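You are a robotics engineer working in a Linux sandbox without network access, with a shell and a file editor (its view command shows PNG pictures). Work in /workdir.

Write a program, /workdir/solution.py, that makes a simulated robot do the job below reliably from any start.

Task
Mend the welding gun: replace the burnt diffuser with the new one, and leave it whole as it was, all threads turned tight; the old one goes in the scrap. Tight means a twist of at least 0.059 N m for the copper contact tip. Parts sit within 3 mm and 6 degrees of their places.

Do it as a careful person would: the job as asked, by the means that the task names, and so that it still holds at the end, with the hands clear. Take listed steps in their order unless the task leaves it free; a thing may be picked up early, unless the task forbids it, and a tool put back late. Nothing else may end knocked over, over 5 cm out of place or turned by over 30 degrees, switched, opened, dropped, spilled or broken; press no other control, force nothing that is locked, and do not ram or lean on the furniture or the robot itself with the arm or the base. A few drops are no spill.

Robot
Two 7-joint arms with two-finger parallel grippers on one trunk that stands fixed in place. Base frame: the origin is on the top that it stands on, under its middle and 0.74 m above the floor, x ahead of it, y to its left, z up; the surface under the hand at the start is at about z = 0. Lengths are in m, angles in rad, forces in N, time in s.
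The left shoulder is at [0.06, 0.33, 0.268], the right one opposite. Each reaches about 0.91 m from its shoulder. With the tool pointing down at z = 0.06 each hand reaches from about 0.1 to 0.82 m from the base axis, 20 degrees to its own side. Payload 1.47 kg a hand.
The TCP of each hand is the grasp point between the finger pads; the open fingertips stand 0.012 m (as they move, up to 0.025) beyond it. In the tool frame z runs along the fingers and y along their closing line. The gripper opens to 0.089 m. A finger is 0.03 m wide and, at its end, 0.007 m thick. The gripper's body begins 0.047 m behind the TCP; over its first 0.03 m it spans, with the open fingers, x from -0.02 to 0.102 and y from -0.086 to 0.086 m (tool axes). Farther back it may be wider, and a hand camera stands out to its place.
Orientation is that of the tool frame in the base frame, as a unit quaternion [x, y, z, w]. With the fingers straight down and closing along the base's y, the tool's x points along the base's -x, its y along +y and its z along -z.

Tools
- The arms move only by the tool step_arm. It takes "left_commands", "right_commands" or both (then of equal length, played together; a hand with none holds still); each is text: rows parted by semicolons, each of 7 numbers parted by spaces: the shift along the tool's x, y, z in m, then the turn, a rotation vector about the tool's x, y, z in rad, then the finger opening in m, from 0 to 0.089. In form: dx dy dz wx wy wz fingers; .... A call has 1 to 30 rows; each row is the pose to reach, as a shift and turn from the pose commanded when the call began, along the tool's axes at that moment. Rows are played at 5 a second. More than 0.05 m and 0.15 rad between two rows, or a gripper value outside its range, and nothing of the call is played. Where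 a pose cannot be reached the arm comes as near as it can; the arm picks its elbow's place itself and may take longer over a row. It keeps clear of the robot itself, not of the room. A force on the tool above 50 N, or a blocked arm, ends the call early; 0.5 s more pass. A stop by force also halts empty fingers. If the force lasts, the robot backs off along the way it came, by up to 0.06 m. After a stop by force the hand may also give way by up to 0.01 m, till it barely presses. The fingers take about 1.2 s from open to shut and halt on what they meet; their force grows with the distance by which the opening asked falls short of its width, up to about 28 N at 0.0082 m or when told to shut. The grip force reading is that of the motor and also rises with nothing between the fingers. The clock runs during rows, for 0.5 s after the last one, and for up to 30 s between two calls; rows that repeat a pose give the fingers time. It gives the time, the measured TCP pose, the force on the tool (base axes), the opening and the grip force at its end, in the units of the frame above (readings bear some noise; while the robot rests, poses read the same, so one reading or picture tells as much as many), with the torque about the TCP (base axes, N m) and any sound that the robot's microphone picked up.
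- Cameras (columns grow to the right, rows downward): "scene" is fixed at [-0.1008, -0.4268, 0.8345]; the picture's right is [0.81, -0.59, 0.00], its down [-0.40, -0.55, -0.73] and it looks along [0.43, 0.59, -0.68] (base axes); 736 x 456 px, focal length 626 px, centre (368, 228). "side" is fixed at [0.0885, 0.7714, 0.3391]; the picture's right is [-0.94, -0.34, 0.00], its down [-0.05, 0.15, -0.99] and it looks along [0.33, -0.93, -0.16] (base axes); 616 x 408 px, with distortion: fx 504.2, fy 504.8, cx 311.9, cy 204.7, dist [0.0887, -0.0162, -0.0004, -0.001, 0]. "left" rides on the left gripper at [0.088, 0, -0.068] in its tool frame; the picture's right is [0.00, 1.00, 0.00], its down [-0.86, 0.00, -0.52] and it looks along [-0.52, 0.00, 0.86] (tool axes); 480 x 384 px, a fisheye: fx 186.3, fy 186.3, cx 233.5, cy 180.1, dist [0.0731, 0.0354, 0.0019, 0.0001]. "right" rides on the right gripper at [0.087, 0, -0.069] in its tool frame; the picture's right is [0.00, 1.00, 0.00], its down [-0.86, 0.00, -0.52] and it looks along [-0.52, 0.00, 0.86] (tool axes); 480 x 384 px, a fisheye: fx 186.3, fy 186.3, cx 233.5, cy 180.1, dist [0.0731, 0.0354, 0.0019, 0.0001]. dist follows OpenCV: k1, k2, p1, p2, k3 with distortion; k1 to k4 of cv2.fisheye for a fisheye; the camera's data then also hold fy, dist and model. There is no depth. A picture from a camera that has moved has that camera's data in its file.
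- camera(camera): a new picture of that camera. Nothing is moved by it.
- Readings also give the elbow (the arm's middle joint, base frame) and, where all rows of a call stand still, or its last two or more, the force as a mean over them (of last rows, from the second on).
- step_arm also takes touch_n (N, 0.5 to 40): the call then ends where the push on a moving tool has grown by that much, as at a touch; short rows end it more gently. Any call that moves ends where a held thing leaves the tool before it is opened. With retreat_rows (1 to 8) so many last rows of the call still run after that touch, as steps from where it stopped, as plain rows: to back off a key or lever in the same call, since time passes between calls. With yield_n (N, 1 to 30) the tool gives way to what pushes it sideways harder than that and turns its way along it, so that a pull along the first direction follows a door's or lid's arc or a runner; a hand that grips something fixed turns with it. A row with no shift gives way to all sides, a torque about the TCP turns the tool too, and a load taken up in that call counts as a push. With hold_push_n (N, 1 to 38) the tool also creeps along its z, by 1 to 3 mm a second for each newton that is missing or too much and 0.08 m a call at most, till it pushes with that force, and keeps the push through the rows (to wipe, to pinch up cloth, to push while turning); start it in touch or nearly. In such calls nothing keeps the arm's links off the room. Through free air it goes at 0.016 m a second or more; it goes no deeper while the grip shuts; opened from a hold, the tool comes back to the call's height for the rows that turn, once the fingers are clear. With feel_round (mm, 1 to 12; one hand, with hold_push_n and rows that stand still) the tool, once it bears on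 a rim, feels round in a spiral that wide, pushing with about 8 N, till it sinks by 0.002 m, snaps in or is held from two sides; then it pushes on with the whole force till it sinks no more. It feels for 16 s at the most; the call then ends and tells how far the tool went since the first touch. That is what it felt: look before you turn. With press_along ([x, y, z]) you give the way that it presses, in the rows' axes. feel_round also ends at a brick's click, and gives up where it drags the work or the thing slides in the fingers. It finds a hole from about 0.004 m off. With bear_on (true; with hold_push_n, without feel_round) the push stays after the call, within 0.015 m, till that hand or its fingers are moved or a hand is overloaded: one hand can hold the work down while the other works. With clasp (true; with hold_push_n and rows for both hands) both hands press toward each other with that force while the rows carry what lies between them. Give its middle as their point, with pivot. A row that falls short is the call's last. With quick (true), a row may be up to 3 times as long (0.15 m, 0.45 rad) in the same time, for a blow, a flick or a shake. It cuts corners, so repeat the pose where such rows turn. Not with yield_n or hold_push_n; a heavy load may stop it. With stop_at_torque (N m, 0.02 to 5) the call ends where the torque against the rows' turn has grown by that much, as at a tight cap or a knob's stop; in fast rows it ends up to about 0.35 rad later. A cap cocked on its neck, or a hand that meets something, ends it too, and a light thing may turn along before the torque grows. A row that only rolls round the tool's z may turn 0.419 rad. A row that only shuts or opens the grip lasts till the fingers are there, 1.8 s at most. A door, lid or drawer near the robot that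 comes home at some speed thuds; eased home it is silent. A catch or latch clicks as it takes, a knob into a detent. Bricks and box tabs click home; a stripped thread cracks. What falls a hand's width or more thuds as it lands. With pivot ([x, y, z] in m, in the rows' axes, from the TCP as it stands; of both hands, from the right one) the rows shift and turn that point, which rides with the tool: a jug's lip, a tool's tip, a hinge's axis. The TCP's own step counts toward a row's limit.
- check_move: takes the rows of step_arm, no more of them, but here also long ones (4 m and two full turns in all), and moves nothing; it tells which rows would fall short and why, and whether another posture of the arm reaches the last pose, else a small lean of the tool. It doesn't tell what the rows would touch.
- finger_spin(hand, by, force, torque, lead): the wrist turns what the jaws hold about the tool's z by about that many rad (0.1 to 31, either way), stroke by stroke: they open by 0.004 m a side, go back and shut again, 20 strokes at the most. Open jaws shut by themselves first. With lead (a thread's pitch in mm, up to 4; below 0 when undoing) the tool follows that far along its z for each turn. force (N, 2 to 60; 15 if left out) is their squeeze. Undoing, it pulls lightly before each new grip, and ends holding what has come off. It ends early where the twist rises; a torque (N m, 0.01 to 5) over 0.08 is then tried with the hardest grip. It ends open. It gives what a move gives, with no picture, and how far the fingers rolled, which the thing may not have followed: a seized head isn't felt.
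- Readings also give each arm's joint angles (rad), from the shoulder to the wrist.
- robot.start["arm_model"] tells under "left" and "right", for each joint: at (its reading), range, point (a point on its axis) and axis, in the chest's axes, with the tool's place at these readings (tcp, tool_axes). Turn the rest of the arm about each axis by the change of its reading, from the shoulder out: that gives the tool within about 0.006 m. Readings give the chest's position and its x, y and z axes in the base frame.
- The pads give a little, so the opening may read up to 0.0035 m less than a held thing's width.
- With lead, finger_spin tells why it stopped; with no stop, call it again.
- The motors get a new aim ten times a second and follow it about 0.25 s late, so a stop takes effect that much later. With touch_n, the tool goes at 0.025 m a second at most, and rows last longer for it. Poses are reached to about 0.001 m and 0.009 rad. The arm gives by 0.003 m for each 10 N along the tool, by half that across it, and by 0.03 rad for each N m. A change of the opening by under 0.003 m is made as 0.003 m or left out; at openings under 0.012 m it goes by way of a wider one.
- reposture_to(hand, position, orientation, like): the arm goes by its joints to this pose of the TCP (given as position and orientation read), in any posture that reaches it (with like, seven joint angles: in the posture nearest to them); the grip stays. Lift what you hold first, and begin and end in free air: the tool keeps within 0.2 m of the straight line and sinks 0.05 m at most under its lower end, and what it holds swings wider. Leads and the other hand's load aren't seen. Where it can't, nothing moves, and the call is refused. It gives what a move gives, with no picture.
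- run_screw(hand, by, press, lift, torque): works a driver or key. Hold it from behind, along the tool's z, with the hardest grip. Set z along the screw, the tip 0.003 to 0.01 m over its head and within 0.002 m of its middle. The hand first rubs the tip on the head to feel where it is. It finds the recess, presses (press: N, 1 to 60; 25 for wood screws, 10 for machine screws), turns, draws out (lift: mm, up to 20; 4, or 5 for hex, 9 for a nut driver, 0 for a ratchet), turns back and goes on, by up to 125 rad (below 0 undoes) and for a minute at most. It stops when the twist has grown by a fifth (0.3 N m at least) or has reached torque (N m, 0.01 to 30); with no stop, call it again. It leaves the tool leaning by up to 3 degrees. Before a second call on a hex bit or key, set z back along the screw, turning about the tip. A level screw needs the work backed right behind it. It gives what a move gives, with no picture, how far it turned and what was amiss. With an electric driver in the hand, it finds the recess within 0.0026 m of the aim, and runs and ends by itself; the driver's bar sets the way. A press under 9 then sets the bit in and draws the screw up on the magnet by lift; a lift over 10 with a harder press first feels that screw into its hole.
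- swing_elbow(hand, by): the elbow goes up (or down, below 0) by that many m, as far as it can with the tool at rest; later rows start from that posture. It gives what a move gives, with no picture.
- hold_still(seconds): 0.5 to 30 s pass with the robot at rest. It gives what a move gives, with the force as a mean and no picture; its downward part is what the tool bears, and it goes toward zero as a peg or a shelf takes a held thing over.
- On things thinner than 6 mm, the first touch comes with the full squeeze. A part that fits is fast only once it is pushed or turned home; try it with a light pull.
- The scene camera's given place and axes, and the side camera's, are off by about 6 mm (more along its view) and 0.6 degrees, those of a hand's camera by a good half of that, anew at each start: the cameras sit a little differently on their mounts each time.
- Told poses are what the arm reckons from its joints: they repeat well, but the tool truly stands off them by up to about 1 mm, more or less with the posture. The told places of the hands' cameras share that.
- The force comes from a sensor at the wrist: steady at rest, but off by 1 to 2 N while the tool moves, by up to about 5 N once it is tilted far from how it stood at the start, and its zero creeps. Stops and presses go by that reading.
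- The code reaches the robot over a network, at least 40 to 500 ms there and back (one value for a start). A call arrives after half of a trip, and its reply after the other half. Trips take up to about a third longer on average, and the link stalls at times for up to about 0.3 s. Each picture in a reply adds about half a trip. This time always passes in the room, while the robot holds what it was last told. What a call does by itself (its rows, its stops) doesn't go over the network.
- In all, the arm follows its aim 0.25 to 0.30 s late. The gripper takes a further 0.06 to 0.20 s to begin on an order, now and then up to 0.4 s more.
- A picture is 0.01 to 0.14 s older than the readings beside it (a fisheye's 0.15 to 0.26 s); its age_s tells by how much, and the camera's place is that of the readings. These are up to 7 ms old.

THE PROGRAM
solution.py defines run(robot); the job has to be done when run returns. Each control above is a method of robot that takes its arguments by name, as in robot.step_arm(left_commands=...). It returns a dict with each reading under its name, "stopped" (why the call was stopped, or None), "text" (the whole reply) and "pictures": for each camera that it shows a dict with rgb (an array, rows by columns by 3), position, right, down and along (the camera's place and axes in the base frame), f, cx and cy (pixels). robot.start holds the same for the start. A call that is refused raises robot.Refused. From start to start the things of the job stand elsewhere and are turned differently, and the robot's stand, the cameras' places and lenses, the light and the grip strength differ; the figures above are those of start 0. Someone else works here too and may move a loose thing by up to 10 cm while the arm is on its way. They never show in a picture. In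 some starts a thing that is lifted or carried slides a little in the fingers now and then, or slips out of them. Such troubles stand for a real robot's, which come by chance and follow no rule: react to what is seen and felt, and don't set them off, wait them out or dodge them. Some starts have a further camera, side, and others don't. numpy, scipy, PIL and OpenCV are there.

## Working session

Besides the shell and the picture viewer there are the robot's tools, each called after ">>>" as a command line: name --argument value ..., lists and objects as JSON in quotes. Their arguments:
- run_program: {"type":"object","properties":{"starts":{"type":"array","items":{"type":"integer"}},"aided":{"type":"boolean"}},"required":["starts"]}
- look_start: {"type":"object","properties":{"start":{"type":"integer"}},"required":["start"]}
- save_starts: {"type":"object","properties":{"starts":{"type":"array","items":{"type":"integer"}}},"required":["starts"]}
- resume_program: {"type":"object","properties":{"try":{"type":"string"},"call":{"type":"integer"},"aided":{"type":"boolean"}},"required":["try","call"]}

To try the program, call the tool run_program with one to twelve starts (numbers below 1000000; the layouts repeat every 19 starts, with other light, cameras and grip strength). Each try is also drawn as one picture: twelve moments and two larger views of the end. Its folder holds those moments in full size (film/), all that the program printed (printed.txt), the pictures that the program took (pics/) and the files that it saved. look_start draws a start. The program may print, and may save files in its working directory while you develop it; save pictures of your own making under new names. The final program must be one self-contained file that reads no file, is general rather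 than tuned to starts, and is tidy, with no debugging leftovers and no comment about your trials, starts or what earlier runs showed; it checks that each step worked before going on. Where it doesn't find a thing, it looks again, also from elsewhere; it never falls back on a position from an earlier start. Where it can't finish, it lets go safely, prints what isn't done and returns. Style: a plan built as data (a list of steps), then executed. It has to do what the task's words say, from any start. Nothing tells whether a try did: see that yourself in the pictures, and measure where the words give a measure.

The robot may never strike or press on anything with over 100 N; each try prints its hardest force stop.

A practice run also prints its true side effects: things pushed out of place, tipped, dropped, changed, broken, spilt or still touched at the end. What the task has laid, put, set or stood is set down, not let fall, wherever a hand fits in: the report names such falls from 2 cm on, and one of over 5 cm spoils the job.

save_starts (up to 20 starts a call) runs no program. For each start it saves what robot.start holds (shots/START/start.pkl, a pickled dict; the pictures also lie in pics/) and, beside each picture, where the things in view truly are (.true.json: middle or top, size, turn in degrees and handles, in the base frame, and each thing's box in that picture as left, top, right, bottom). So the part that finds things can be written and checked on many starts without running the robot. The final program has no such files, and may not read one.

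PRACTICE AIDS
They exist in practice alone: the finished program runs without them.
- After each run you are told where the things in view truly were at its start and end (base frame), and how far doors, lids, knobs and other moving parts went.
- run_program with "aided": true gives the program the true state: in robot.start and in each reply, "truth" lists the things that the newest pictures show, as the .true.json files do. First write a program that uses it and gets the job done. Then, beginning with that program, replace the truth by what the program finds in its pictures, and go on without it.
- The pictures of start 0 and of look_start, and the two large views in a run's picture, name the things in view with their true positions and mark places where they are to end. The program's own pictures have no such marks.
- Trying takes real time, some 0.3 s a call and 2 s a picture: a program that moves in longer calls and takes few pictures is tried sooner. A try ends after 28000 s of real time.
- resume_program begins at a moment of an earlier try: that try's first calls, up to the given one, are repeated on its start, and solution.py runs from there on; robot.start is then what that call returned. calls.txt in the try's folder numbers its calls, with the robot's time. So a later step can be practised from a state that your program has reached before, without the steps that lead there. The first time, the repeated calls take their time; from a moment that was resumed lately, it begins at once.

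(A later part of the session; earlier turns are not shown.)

View /workdir/view/s131.png

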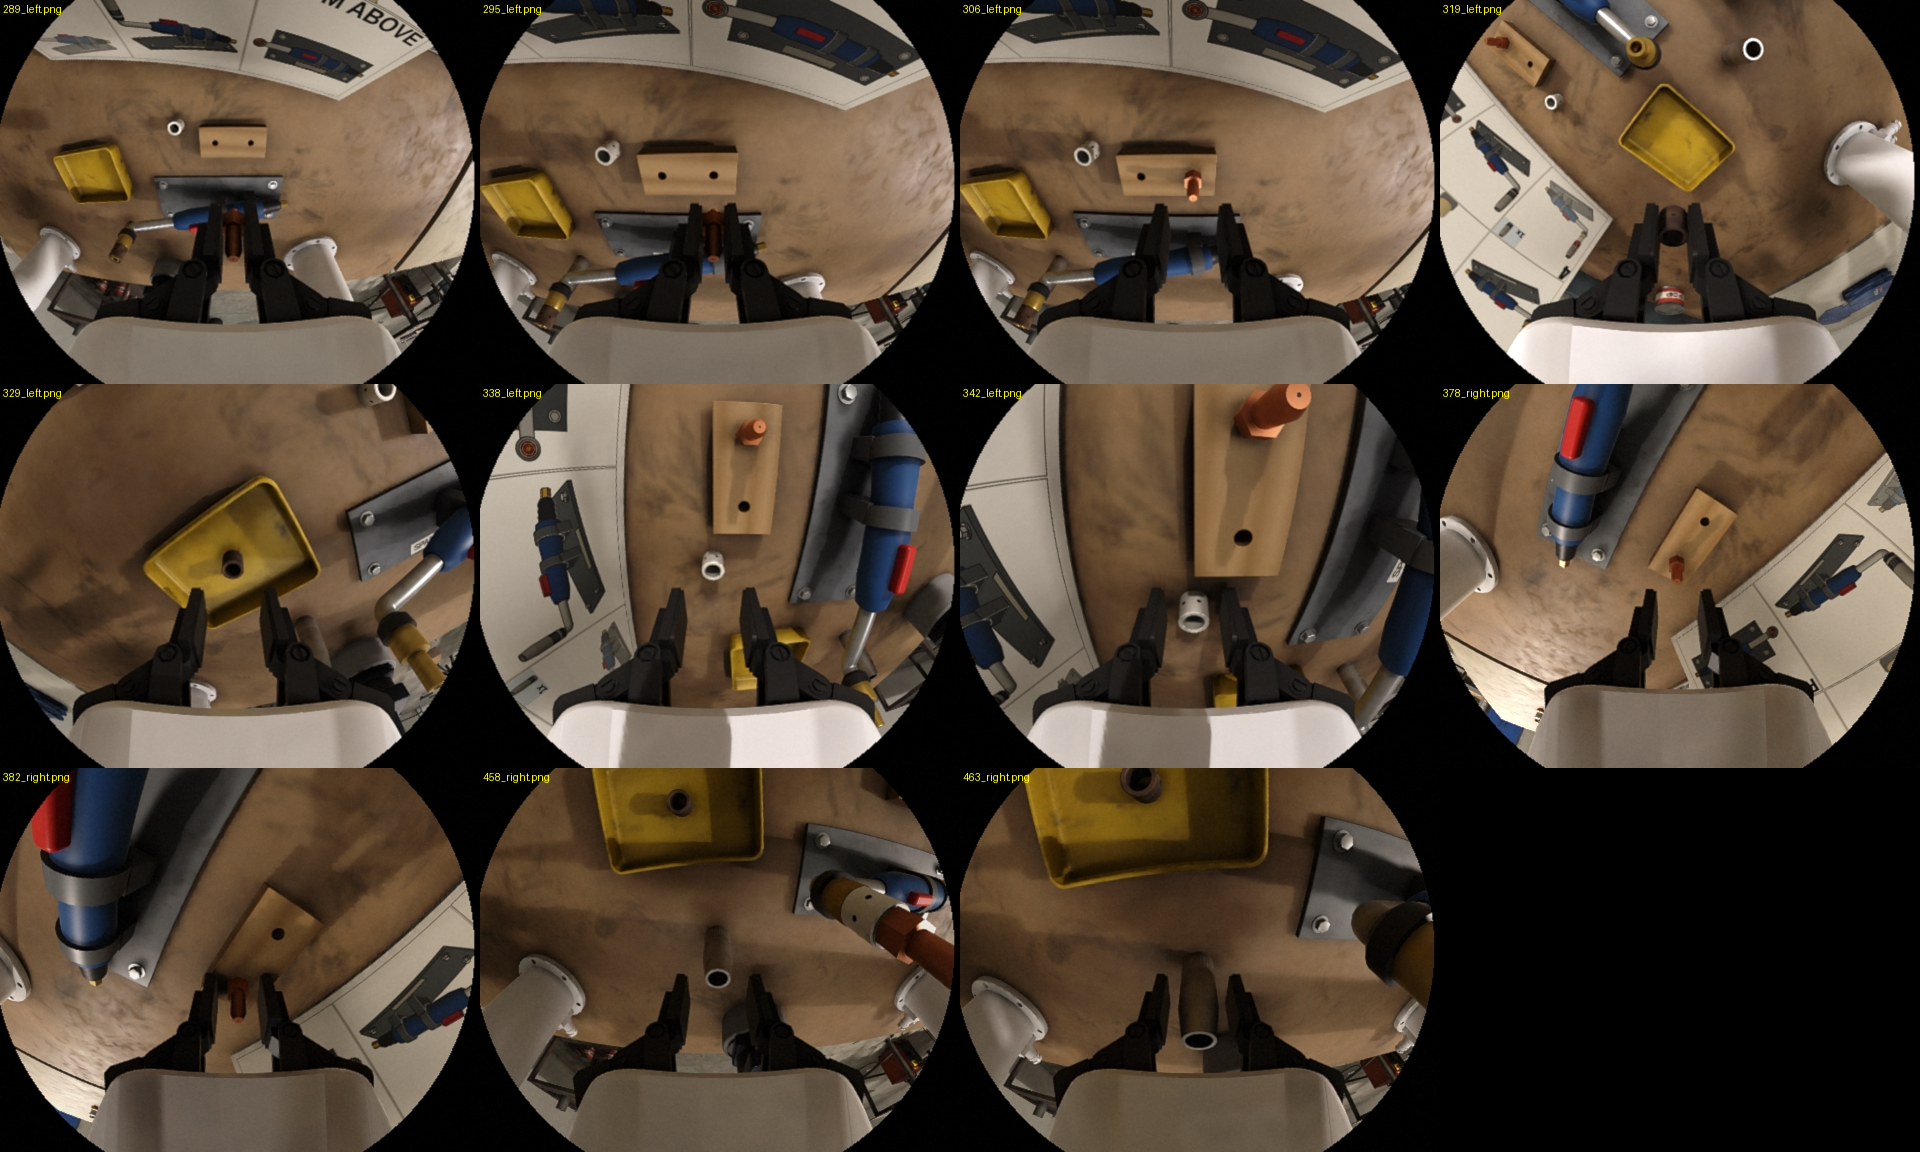

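>>> run_program --starts '[135,136,137,138,139,140,141,142,143,144,145,146]'

```text
start 135: the program ran to its end; ended at 744 s after 478 calls; force stops 0; side effects: none; picture: runs/054_start135/film.png
truly, at the start (base frame, m): new diffuser middle [0.091, 0.117, 0.01], turned -92.0 degrees; copper contact tip middle [0.275, 0.0, 0.146], turned -90.0 degrees; gas nozzle middle [0.275, 0.0, 0.134], turned -90.0 degrees; scrap top [0.315, 0.167, 0.004], turned 89.0 degrees; leaflet middle [0.568, -0.077, 0.133], turned -102.0 degrees; scrap tray middle [0.315, 0.167, 0.013], turned 89.0 degrees; tip rest middle [0.38, -0.15, 0.009], turned -90.0 degrees
truly, at the end (base frame, m): new diffuser middle [0.275, 0.0, 0.124], turned -155.0 degrees; copper contact tip middle [0.275, 0.0, 0.146], turned 161.0 degrees; gas nozzle middle [0.275, 0.0, 0.134], turned -147.0 degrees; burnt diffuser middle [0.319, 0.168, 0.014], turned -44.0 degrees; scrap top [0.315, 0.167, 0.004], turned 89.0 degrees; scrap tray middle [0.315, 0.167, 0.013], turned 89.0 degrees; tip rest middle [0.38, -0.15, 0.009], turned -90.0 degrees
The gun is mended.

start 136: the program ran to its end; ended at 883 s after 480 calls; force stops 0; side effects: none; picture: runs/054_start136/film.png
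truly, at the start (base frame, m): new diffuser middle [0.227, 0.043, 0.01], turned -142.0 degrees; copper contact tip middle [0.175, -0.05, 0.146], turned -90.0 degrees; gas nozzle middle [0.175, -0.05, 0.134], turned -90.0 degrees; scrap top [0.185, 0.2, 0.004], turned -90.0 degrees; leaflet middle [0.486, -0.051, 0.133], turned -97.0 degrees; tip rest middle [0.28, -0.2, 0.009], turned -90.0 degrees
truly, at the end (base frame, m): new diffuser middle [0.175, -0.05, 0.124], turned -138.0 degrees; copper contact tip middle [0.175, -0.05, 0.146], turned 19.0 degrees; gas nozzle middle [0.175, -0.05, 0.134], turned -35.0 degrees; burnt diffuser middle [0.189, 0.203, 0.014], turned -91.0 degrees; scrap top [0.185, 0.2, 0.004], turned -90.0 degrees; welding wire carton middle [0.54, -0.51, 0.03], turned -94.0 degrees; tip dip tin middle [0.56, 0.35, 0.028], turned -78.0 degrees; tip rest middle [0.28, -0.2, 0.009], turned -90.0 degrees; scrap tray middle [0.185, 0.2, 0.013], turned -90.0 degrees
The gun is mended.

start 137: the program ran to its end; ended at 895 s after 482 calls; force stops 0; side effects: none; picture: runs/054_start137/film.png
truly, at the start (base frame, m): new diffuser middle [0.351, -0.089, 0.01], turned -155.0 degrees; copper contact tip middle [0.275, -0.05, 0.146], turned -90.0 degrees; gas nozzle middle [0.275, -0.05, 0.134], turned -90.0 degrees; scrap top [0.236, 0.117, 0.004], turned 151.0 degrees; tip rest middle [0.38, -0.2, 0.009], turned -90.0 degrees; leaflet middle [0.576, -0.048, 0.133], turned -93.0 degrees
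truly, at the end (base frame, m): new diffuser middle [0.275, -0.05, 0.124], turned 142.0 degrees; copper contact tip middle [0.275, -0.05, 0.146], turned 57.0 degrees; gas nozzle middle [0.275, -0.05, 0.134], turned -29.0 degrees; burnt diffuser middle [0.24, 0.118, 0.014], turned 0.0 degrees; scrap top [0.236, 0.117, 0.004], turned 151.0 degrees; tip rest middle [0.38, -0.2, 0.009], turned -90.0 degrees
The gun is mended.

start 138: the program ran to its end; ended at 737 s after 469 calls; force stops 0; side effects: none; picture: runs/054_start138/film.png
truly, at the start (base frame, m): new diffuser middle [0.146, -0.022, 0.01], turned -135.0 degrees; copper contact tip middle [0.175, -0.1, 0.146], turned -90.0 degrees; gas nozzle middle [0.175, -0.1, 0.134], turned -90.0 degrees; scrap top [0.263, -0.073, 0.004], turned -44.0 degrees; leaflet middle [0.52, -0.134, 0.133], turned -87.0 degrees; scrap tray middle [0.263, -0.073, 0.013], turned -44.0 degrees; tip rest middle [0.28, -0.25, 0.009], turned -90.0 degrees
truly, at the end (base frame, m): new diffuser middle [0.175, -0.099, 0.124], turned 151.0 degrees; gas nozzle middle [0.175, -0.1, 0.134], turned -54.0 degrees; burnt diffuser middle [0.264, -0.074, 0.014], turned -75.0 degrees; scrap top [0.263, -0.073, 0.004], turned -44.0 degrees; tip rest middle [0.28, -0.25, 0.009], turned -90.0 degrees; welding wire carton middle [0.54, -0.56, 0.03], turned -94.0 degrees; tip dip tin middle [0.56, 0.3, 0.028], turned -78.0 degrees; leaflet middle [0.52, -0.134, 0.133], turned -87.0 degrees
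The gun is mended.

start 139: the program ran to its end; ended at 759 s after 478 calls; force stops 0; side effects: none; picture: runs/054_start139/film.png
truly, at the start (base frame, m): new diffuser middle [0.421, -0.037, 0.01], turned -26.0 degrees; copper contact tip middle [0.275, -0.05, 0.146], turned -90.0 degrees; gas nozzle middle [0.275, -0.05, 0.134], turned -90.0 degrees; scrap top [0.218, 0.147, 0.004], turned 173.0 degrees; tip rest middle [0.38, -0.2, 0.009], turned -90.0 degrees; leaflet middle [0.573, -0.038, 0.133], turned -97.0 degrees; scrap tray middle [0.218, 0.147, 0.013], turned 173.0 degrees
truly, at the end (base frame, m): new diffuser middle [0.275, -0.049, 0.124], turned -134.0 degrees; copper contact tip middle [0.275, -0.05, 0.146], turned 100.0 degrees; gas nozzle middle [0.275, -0.049, 0.134], turned -132.0 degrees; burnt diffuser middle [0.22, 0.149, 0.014], turned 32.0 degrees; scrap top [0.218, 0.147, 0.004], turned 173.0 degrees; tip rest middle [0.38, -0.2, 0.009], turned -90.0 degrees
The gun is mended.

start 140: the program ran to its end; ended at 916 s after 491 calls; force stops 0; side effects: none; picture: runs/054_start140/film.png
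truly, at the start (base frame, m): new diffuser middle [0.162, -0.053, 0.01], turned 119.0 degrees; copper contact tip middle [0.225, -0.1, 0.146], turned -90.0 degrees; gas nozzle middle [0.225, -0.1, 0.134], turned -90.0 degrees; scrap top [0.284, 0.053, 0.004], turned 100.0 degrees; leaflet middle [0.506, -0.032, 0.133], turned -91.0 degrees; scrap tray middle [0.284, 0.053, 0.013], turned 100.0 degrees; welding wire carton middle [0.59, -0.56, 0.03], turned -94.0 degrees; tip rest middle [0.33, -0.25, 0.009], turned -90.0 degrees; tip dip tin middle [0.61, 0.3, 0.028], turned -78.0 degrees
truly, at the end (base frame, m): new diffuser middle [0.225, -0.1, 0.124], turned 60.0 degrees; copper contact tip middle [0.225, -0.1, 0.146], turned 102.0 degrees; gas nozzle middle [0.225, -0.1, 0.134], turned -112.0 degrees; burnt diffuser middle [0.287, 0.055, 0.014], turned -45.0 degrees; scrap top [0.284, 0.053, 0.004], turned 100.0 degrees; tip rest middle [0.33, -0.25, 0.009], turned -91.0 degrees; welding wire carton middle [0.59, -0.56, 0.03], turned -94.0 degrees
The gun is mended.

start 141: the program ran to its end; ended at 825 s after 470 calls; force stops 0; side effects: none; picture: runs/054_start141/film.png
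truly, at the start (base frame, m): new diffuser middle [0.306, 0.154, 0.01], turned -134.0 degrees; copper contact tip middle [0.225, 0.0, 0.146], turned -90.0 degrees; gas nozzle middle [0.225, 0.0, 0.134], turned -90.0 degrees; scrap top [0.212, 0.108, 0.004], turned -89.0 degrees; leaflet middle [0.524, -0.104, 0.133], turned -84.0 degrees; tip rest middle [0.33, -0.15, 0.009], turned -90.0 degrees; scrap tray middle [0.212, 0.108, 0.013], turned -89.0 degrees
truly, at the end (base frame, m): new diffuser middle [0.225, 0.0, 0.124], turned 68.0 degrees; gas nozzle middle [0.225, 0.0, 0.134], turned -53.0 degrees; burnt diffuser middle [0.211, 0.107, 0.014], turned -52.0 degrees; scrap top [0.212, 0.108, 0.004], turned -89.0 degrees; welding wire carton middle [0.59, -0.46, 0.03], turned -94.0 degrees; tip dip tin middle [0.61, 0.4, 0.028], turned -78.0 degrees; tip rest middle [0.33, -0.15, 0.009], turned -90.0 degrees
The gun is mended.

start 142: the program ran to its end; ended at 870 s after 487 calls; force stops 0; side effects: none; picture: runs/054_start142/film.png
truly, at the start (base frame, m): new diffuser middle [0.164, 0.067, 0.01], turned -38.0 degrees; copper contact tip middle [0.225, 0.0, 0.146], turned -90.0 degrees; gas nozzle middle [0.225, 0.0, 0.134], turned -90.0 degrees; scrap top [0.235, 0.25, 0.004], turned -90.0 degrees; leaflet middle [0.548, -0.075, 0.133], turned -78.0 degrees; scrap tray middle [0.235, 0.25, 0.013], turned -90.0 degrees; tip rest middle [0.33, -0.15, 0.009], turned -90.0 degrees; tip dip tin middle [0.61, 0.4, 0.028], turned -78.0 degrees
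truly, at the end (base frame, m): new diffuser middle [0.225, 0.0, 0.124], turned 157.0 degrees; gas nozzle middle [0.225, 0.0, 0.134], turned 32.0 degrees; burnt diffuser middle [0.236, 0.25, 0.014], turned 60.0 degrees; scrap top [0.235, 0.25, 0.004], turned -90.0 degrees; scrap tray middle [0.235, 0.25, 0.013], turned -90.0 degrees; welding wire carton middle [0.59, -0.46, 0.03], turned -94.0 degrees; tip rest middle [0.33, -0.15, 0.009], turned -90.0 degrees
The gun is mended.

start 143: the program ran to its end; ended at 871 s after 497 calls; force stops 0; side effects: none; picture: runs/054_start143/film.png
truly, at the start (base frame, m): new diffuser middle [0.147, -0.032, 0.01], turned -146.0 degrees; gas nozzle middle [0.275, 0.0, 0.134], turned -90.0 degrees; scrap top [0.207, 0.131, 0.004], turned 69.0 degrees; leaflet middle [0.573, -0.094, 0.133], turned -74.0 degrees; tip rest middle [0.38, -0.15, 0.009], turned -90.0 degrees; scrap tray middle [0.207, 0.131, 0.013], turned 69.0 degrees
truly, at the end (base frame, m): new diffuser middle [0.275, 0.0, 0.124], turned 105.0 degrees; gas nozzle middle [0.275, 0.0, 0.134], turned -56.0 degrees; burnt diffuser middle [0.209, 0.133, 0.014], turned -43.0 degrees; scrap top [0.207, 0.131, 0.004], turned 69.0 degrees; tip rest middle [0.378, -0.15, 0.009], turned -88.0 degrees
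The gun is mended.

start 144: the program ran to its end; ended at 741 s after 484 calls; force stops 0; side effects: none; picture: runs/054_start144/film.png
truly, at the start (base frame, m): new diffuser middle [0.202, -0.024, 0.01], turned 72.0 degrees; gas nozzle middle [0.275, -0.05, 0.134], turned -90.0 degrees; scrap top [0.285, 0.2, 0.004], turned -90.0 degrees; tip rest middle [0.38, -0.2, 0.009], turned -90.0 degrees; scrap tray middle [0.285, 0.2, 0.013], turned -90.0 degrees; leaflet middle [0.594, -0.113, 0.133], turned -99.0 degrees
truly, at the end (base frame, m): new diffuser middle [0.275, -0.05, 0.124], turned -70.0 degrees; gas nozzle middle [0.275, -0.05, 0.134], turned -99.0 degrees; burnt diffuser middle [0.285, 0.199, 0.014], turned 15.0 degrees; scrap top [0.285, 0.2, 0.004], turned -90.0 degrees; tip rest middle [0.38, -0.2, 0.009], turned -90.0 degrees; scrap tray middle [0.285, 0.2, 0.013], turned -90.0 degrees
The gun is mended.

start 145: the program ran to its end; ended at 830 s after 560 calls; force stops 0; side effects: none; picture: runs/054_start145/film.png
truly, at the start (base frame, m): new diffuser middle [0.05, 0.18, 0.01], turned -100.0 degrees; copper contact tip middle [0.225, 0.05, 0.146], turned -90.0 degrees; gas nozzle middle [0.225, 0.05, 0.134], turned -90.0 degrees; scrap top [0.312, 0.12, 0.004], turned -143.0 degrees; leaflet middle [0.554, 0.007, 0.133], turned -95.0 degrees; tip rest middle [0.33, -0.1, 0.009], turned -90.0 degrees; scrap tray middle [0.312, 0.12, 0.013], turned -143.0 degrees
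truly, at the end (base frame, m): new diffuser middle [0.225, 0.051, 0.124], turned -163.0 degrees; gas nozzle middle [0.225, 0.05, 0.134], turned -65.0 degrees; burnt diffuser middle [0.314, 0.123, 0.014], turned -120.0 degrees; scrap top [0.312, 0.12, 0.004], turned -143.0 degrees; welding wire carton middle [0.59, -0.41, 0.03], turned -94.0 degrees; tip dip tin middle [0.61, 0.45, 0.028], turned -78.0 degrees
The gun is mended.

start 146: the program ran to its end; ended at 778 s after 499 calls; force stops 0; side effects: none; picture: runs/054_start146/film.png
truly, at the start (base frame, m): new diffuser middle [0.222, -0.118, 0.01], turned -120.0 degrees; copper contact tip middle [0.275, -0.15, 0.146], turned -90.0 degrees; gas nozzle middle [0.275, -0.15, 0.134], turned -90.0 degrees; scrap top [0.337, -0.033, 0.004], turned -155.0 degrees; leaflet middle [0.544, -0.139, 0.133], turned -89.0 degrees; scrap tray middle [0.337, -0.033, 0.013], turned -155.0 degrees; tip rest middle [0.38, -0.3, 0.009], turned -90.0 degrees
truly, at the end (base frame, m): new diffuser middle [0.275, -0.15, 0.124], turned 74.0 degrees; copper contact tip middle [0.275, -0.15, 0.146], turned 101.0 degrees; gas nozzle middle [0.275, -0.15, 0.134], turned -107.0 degrees; burnt diffuser middle [0.34, -0.033, 0.014], turned -58.0 degrees; scrap top [0.337, -0.033, 0.004], turned -155.0 degrees; tip rest middle [0.38, -0.3, 0.009], turned -90.0 degrees; leaflet middle [0.544, -0.139, 0.133], turned -89.0 degrees
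The gun is mended.
```

```bash
cd /workdir && cmp solution.py runs/054_start146/solution.py && cmp solution.py runs/053_start123/solution.py && echo "same file as in the last 24 tries"; grep -nE "#DEV|truth|open\(|pickle|[^.]log\(|sabotage" solution.py; grep -n "print(" solution.py; cat runs/05[34]_start*/printed.txt | sort | uniq -c
```

```text
same file as in the last 24 tries
1347:            print(f"While trying to {step.words}: {trouble}.")
1356:            print("Not done: " + "; ".join(left.words for left in PLAN[number:]) + ".")
1358:    print("The gun is mended.")
     24 The gun is mended.
```

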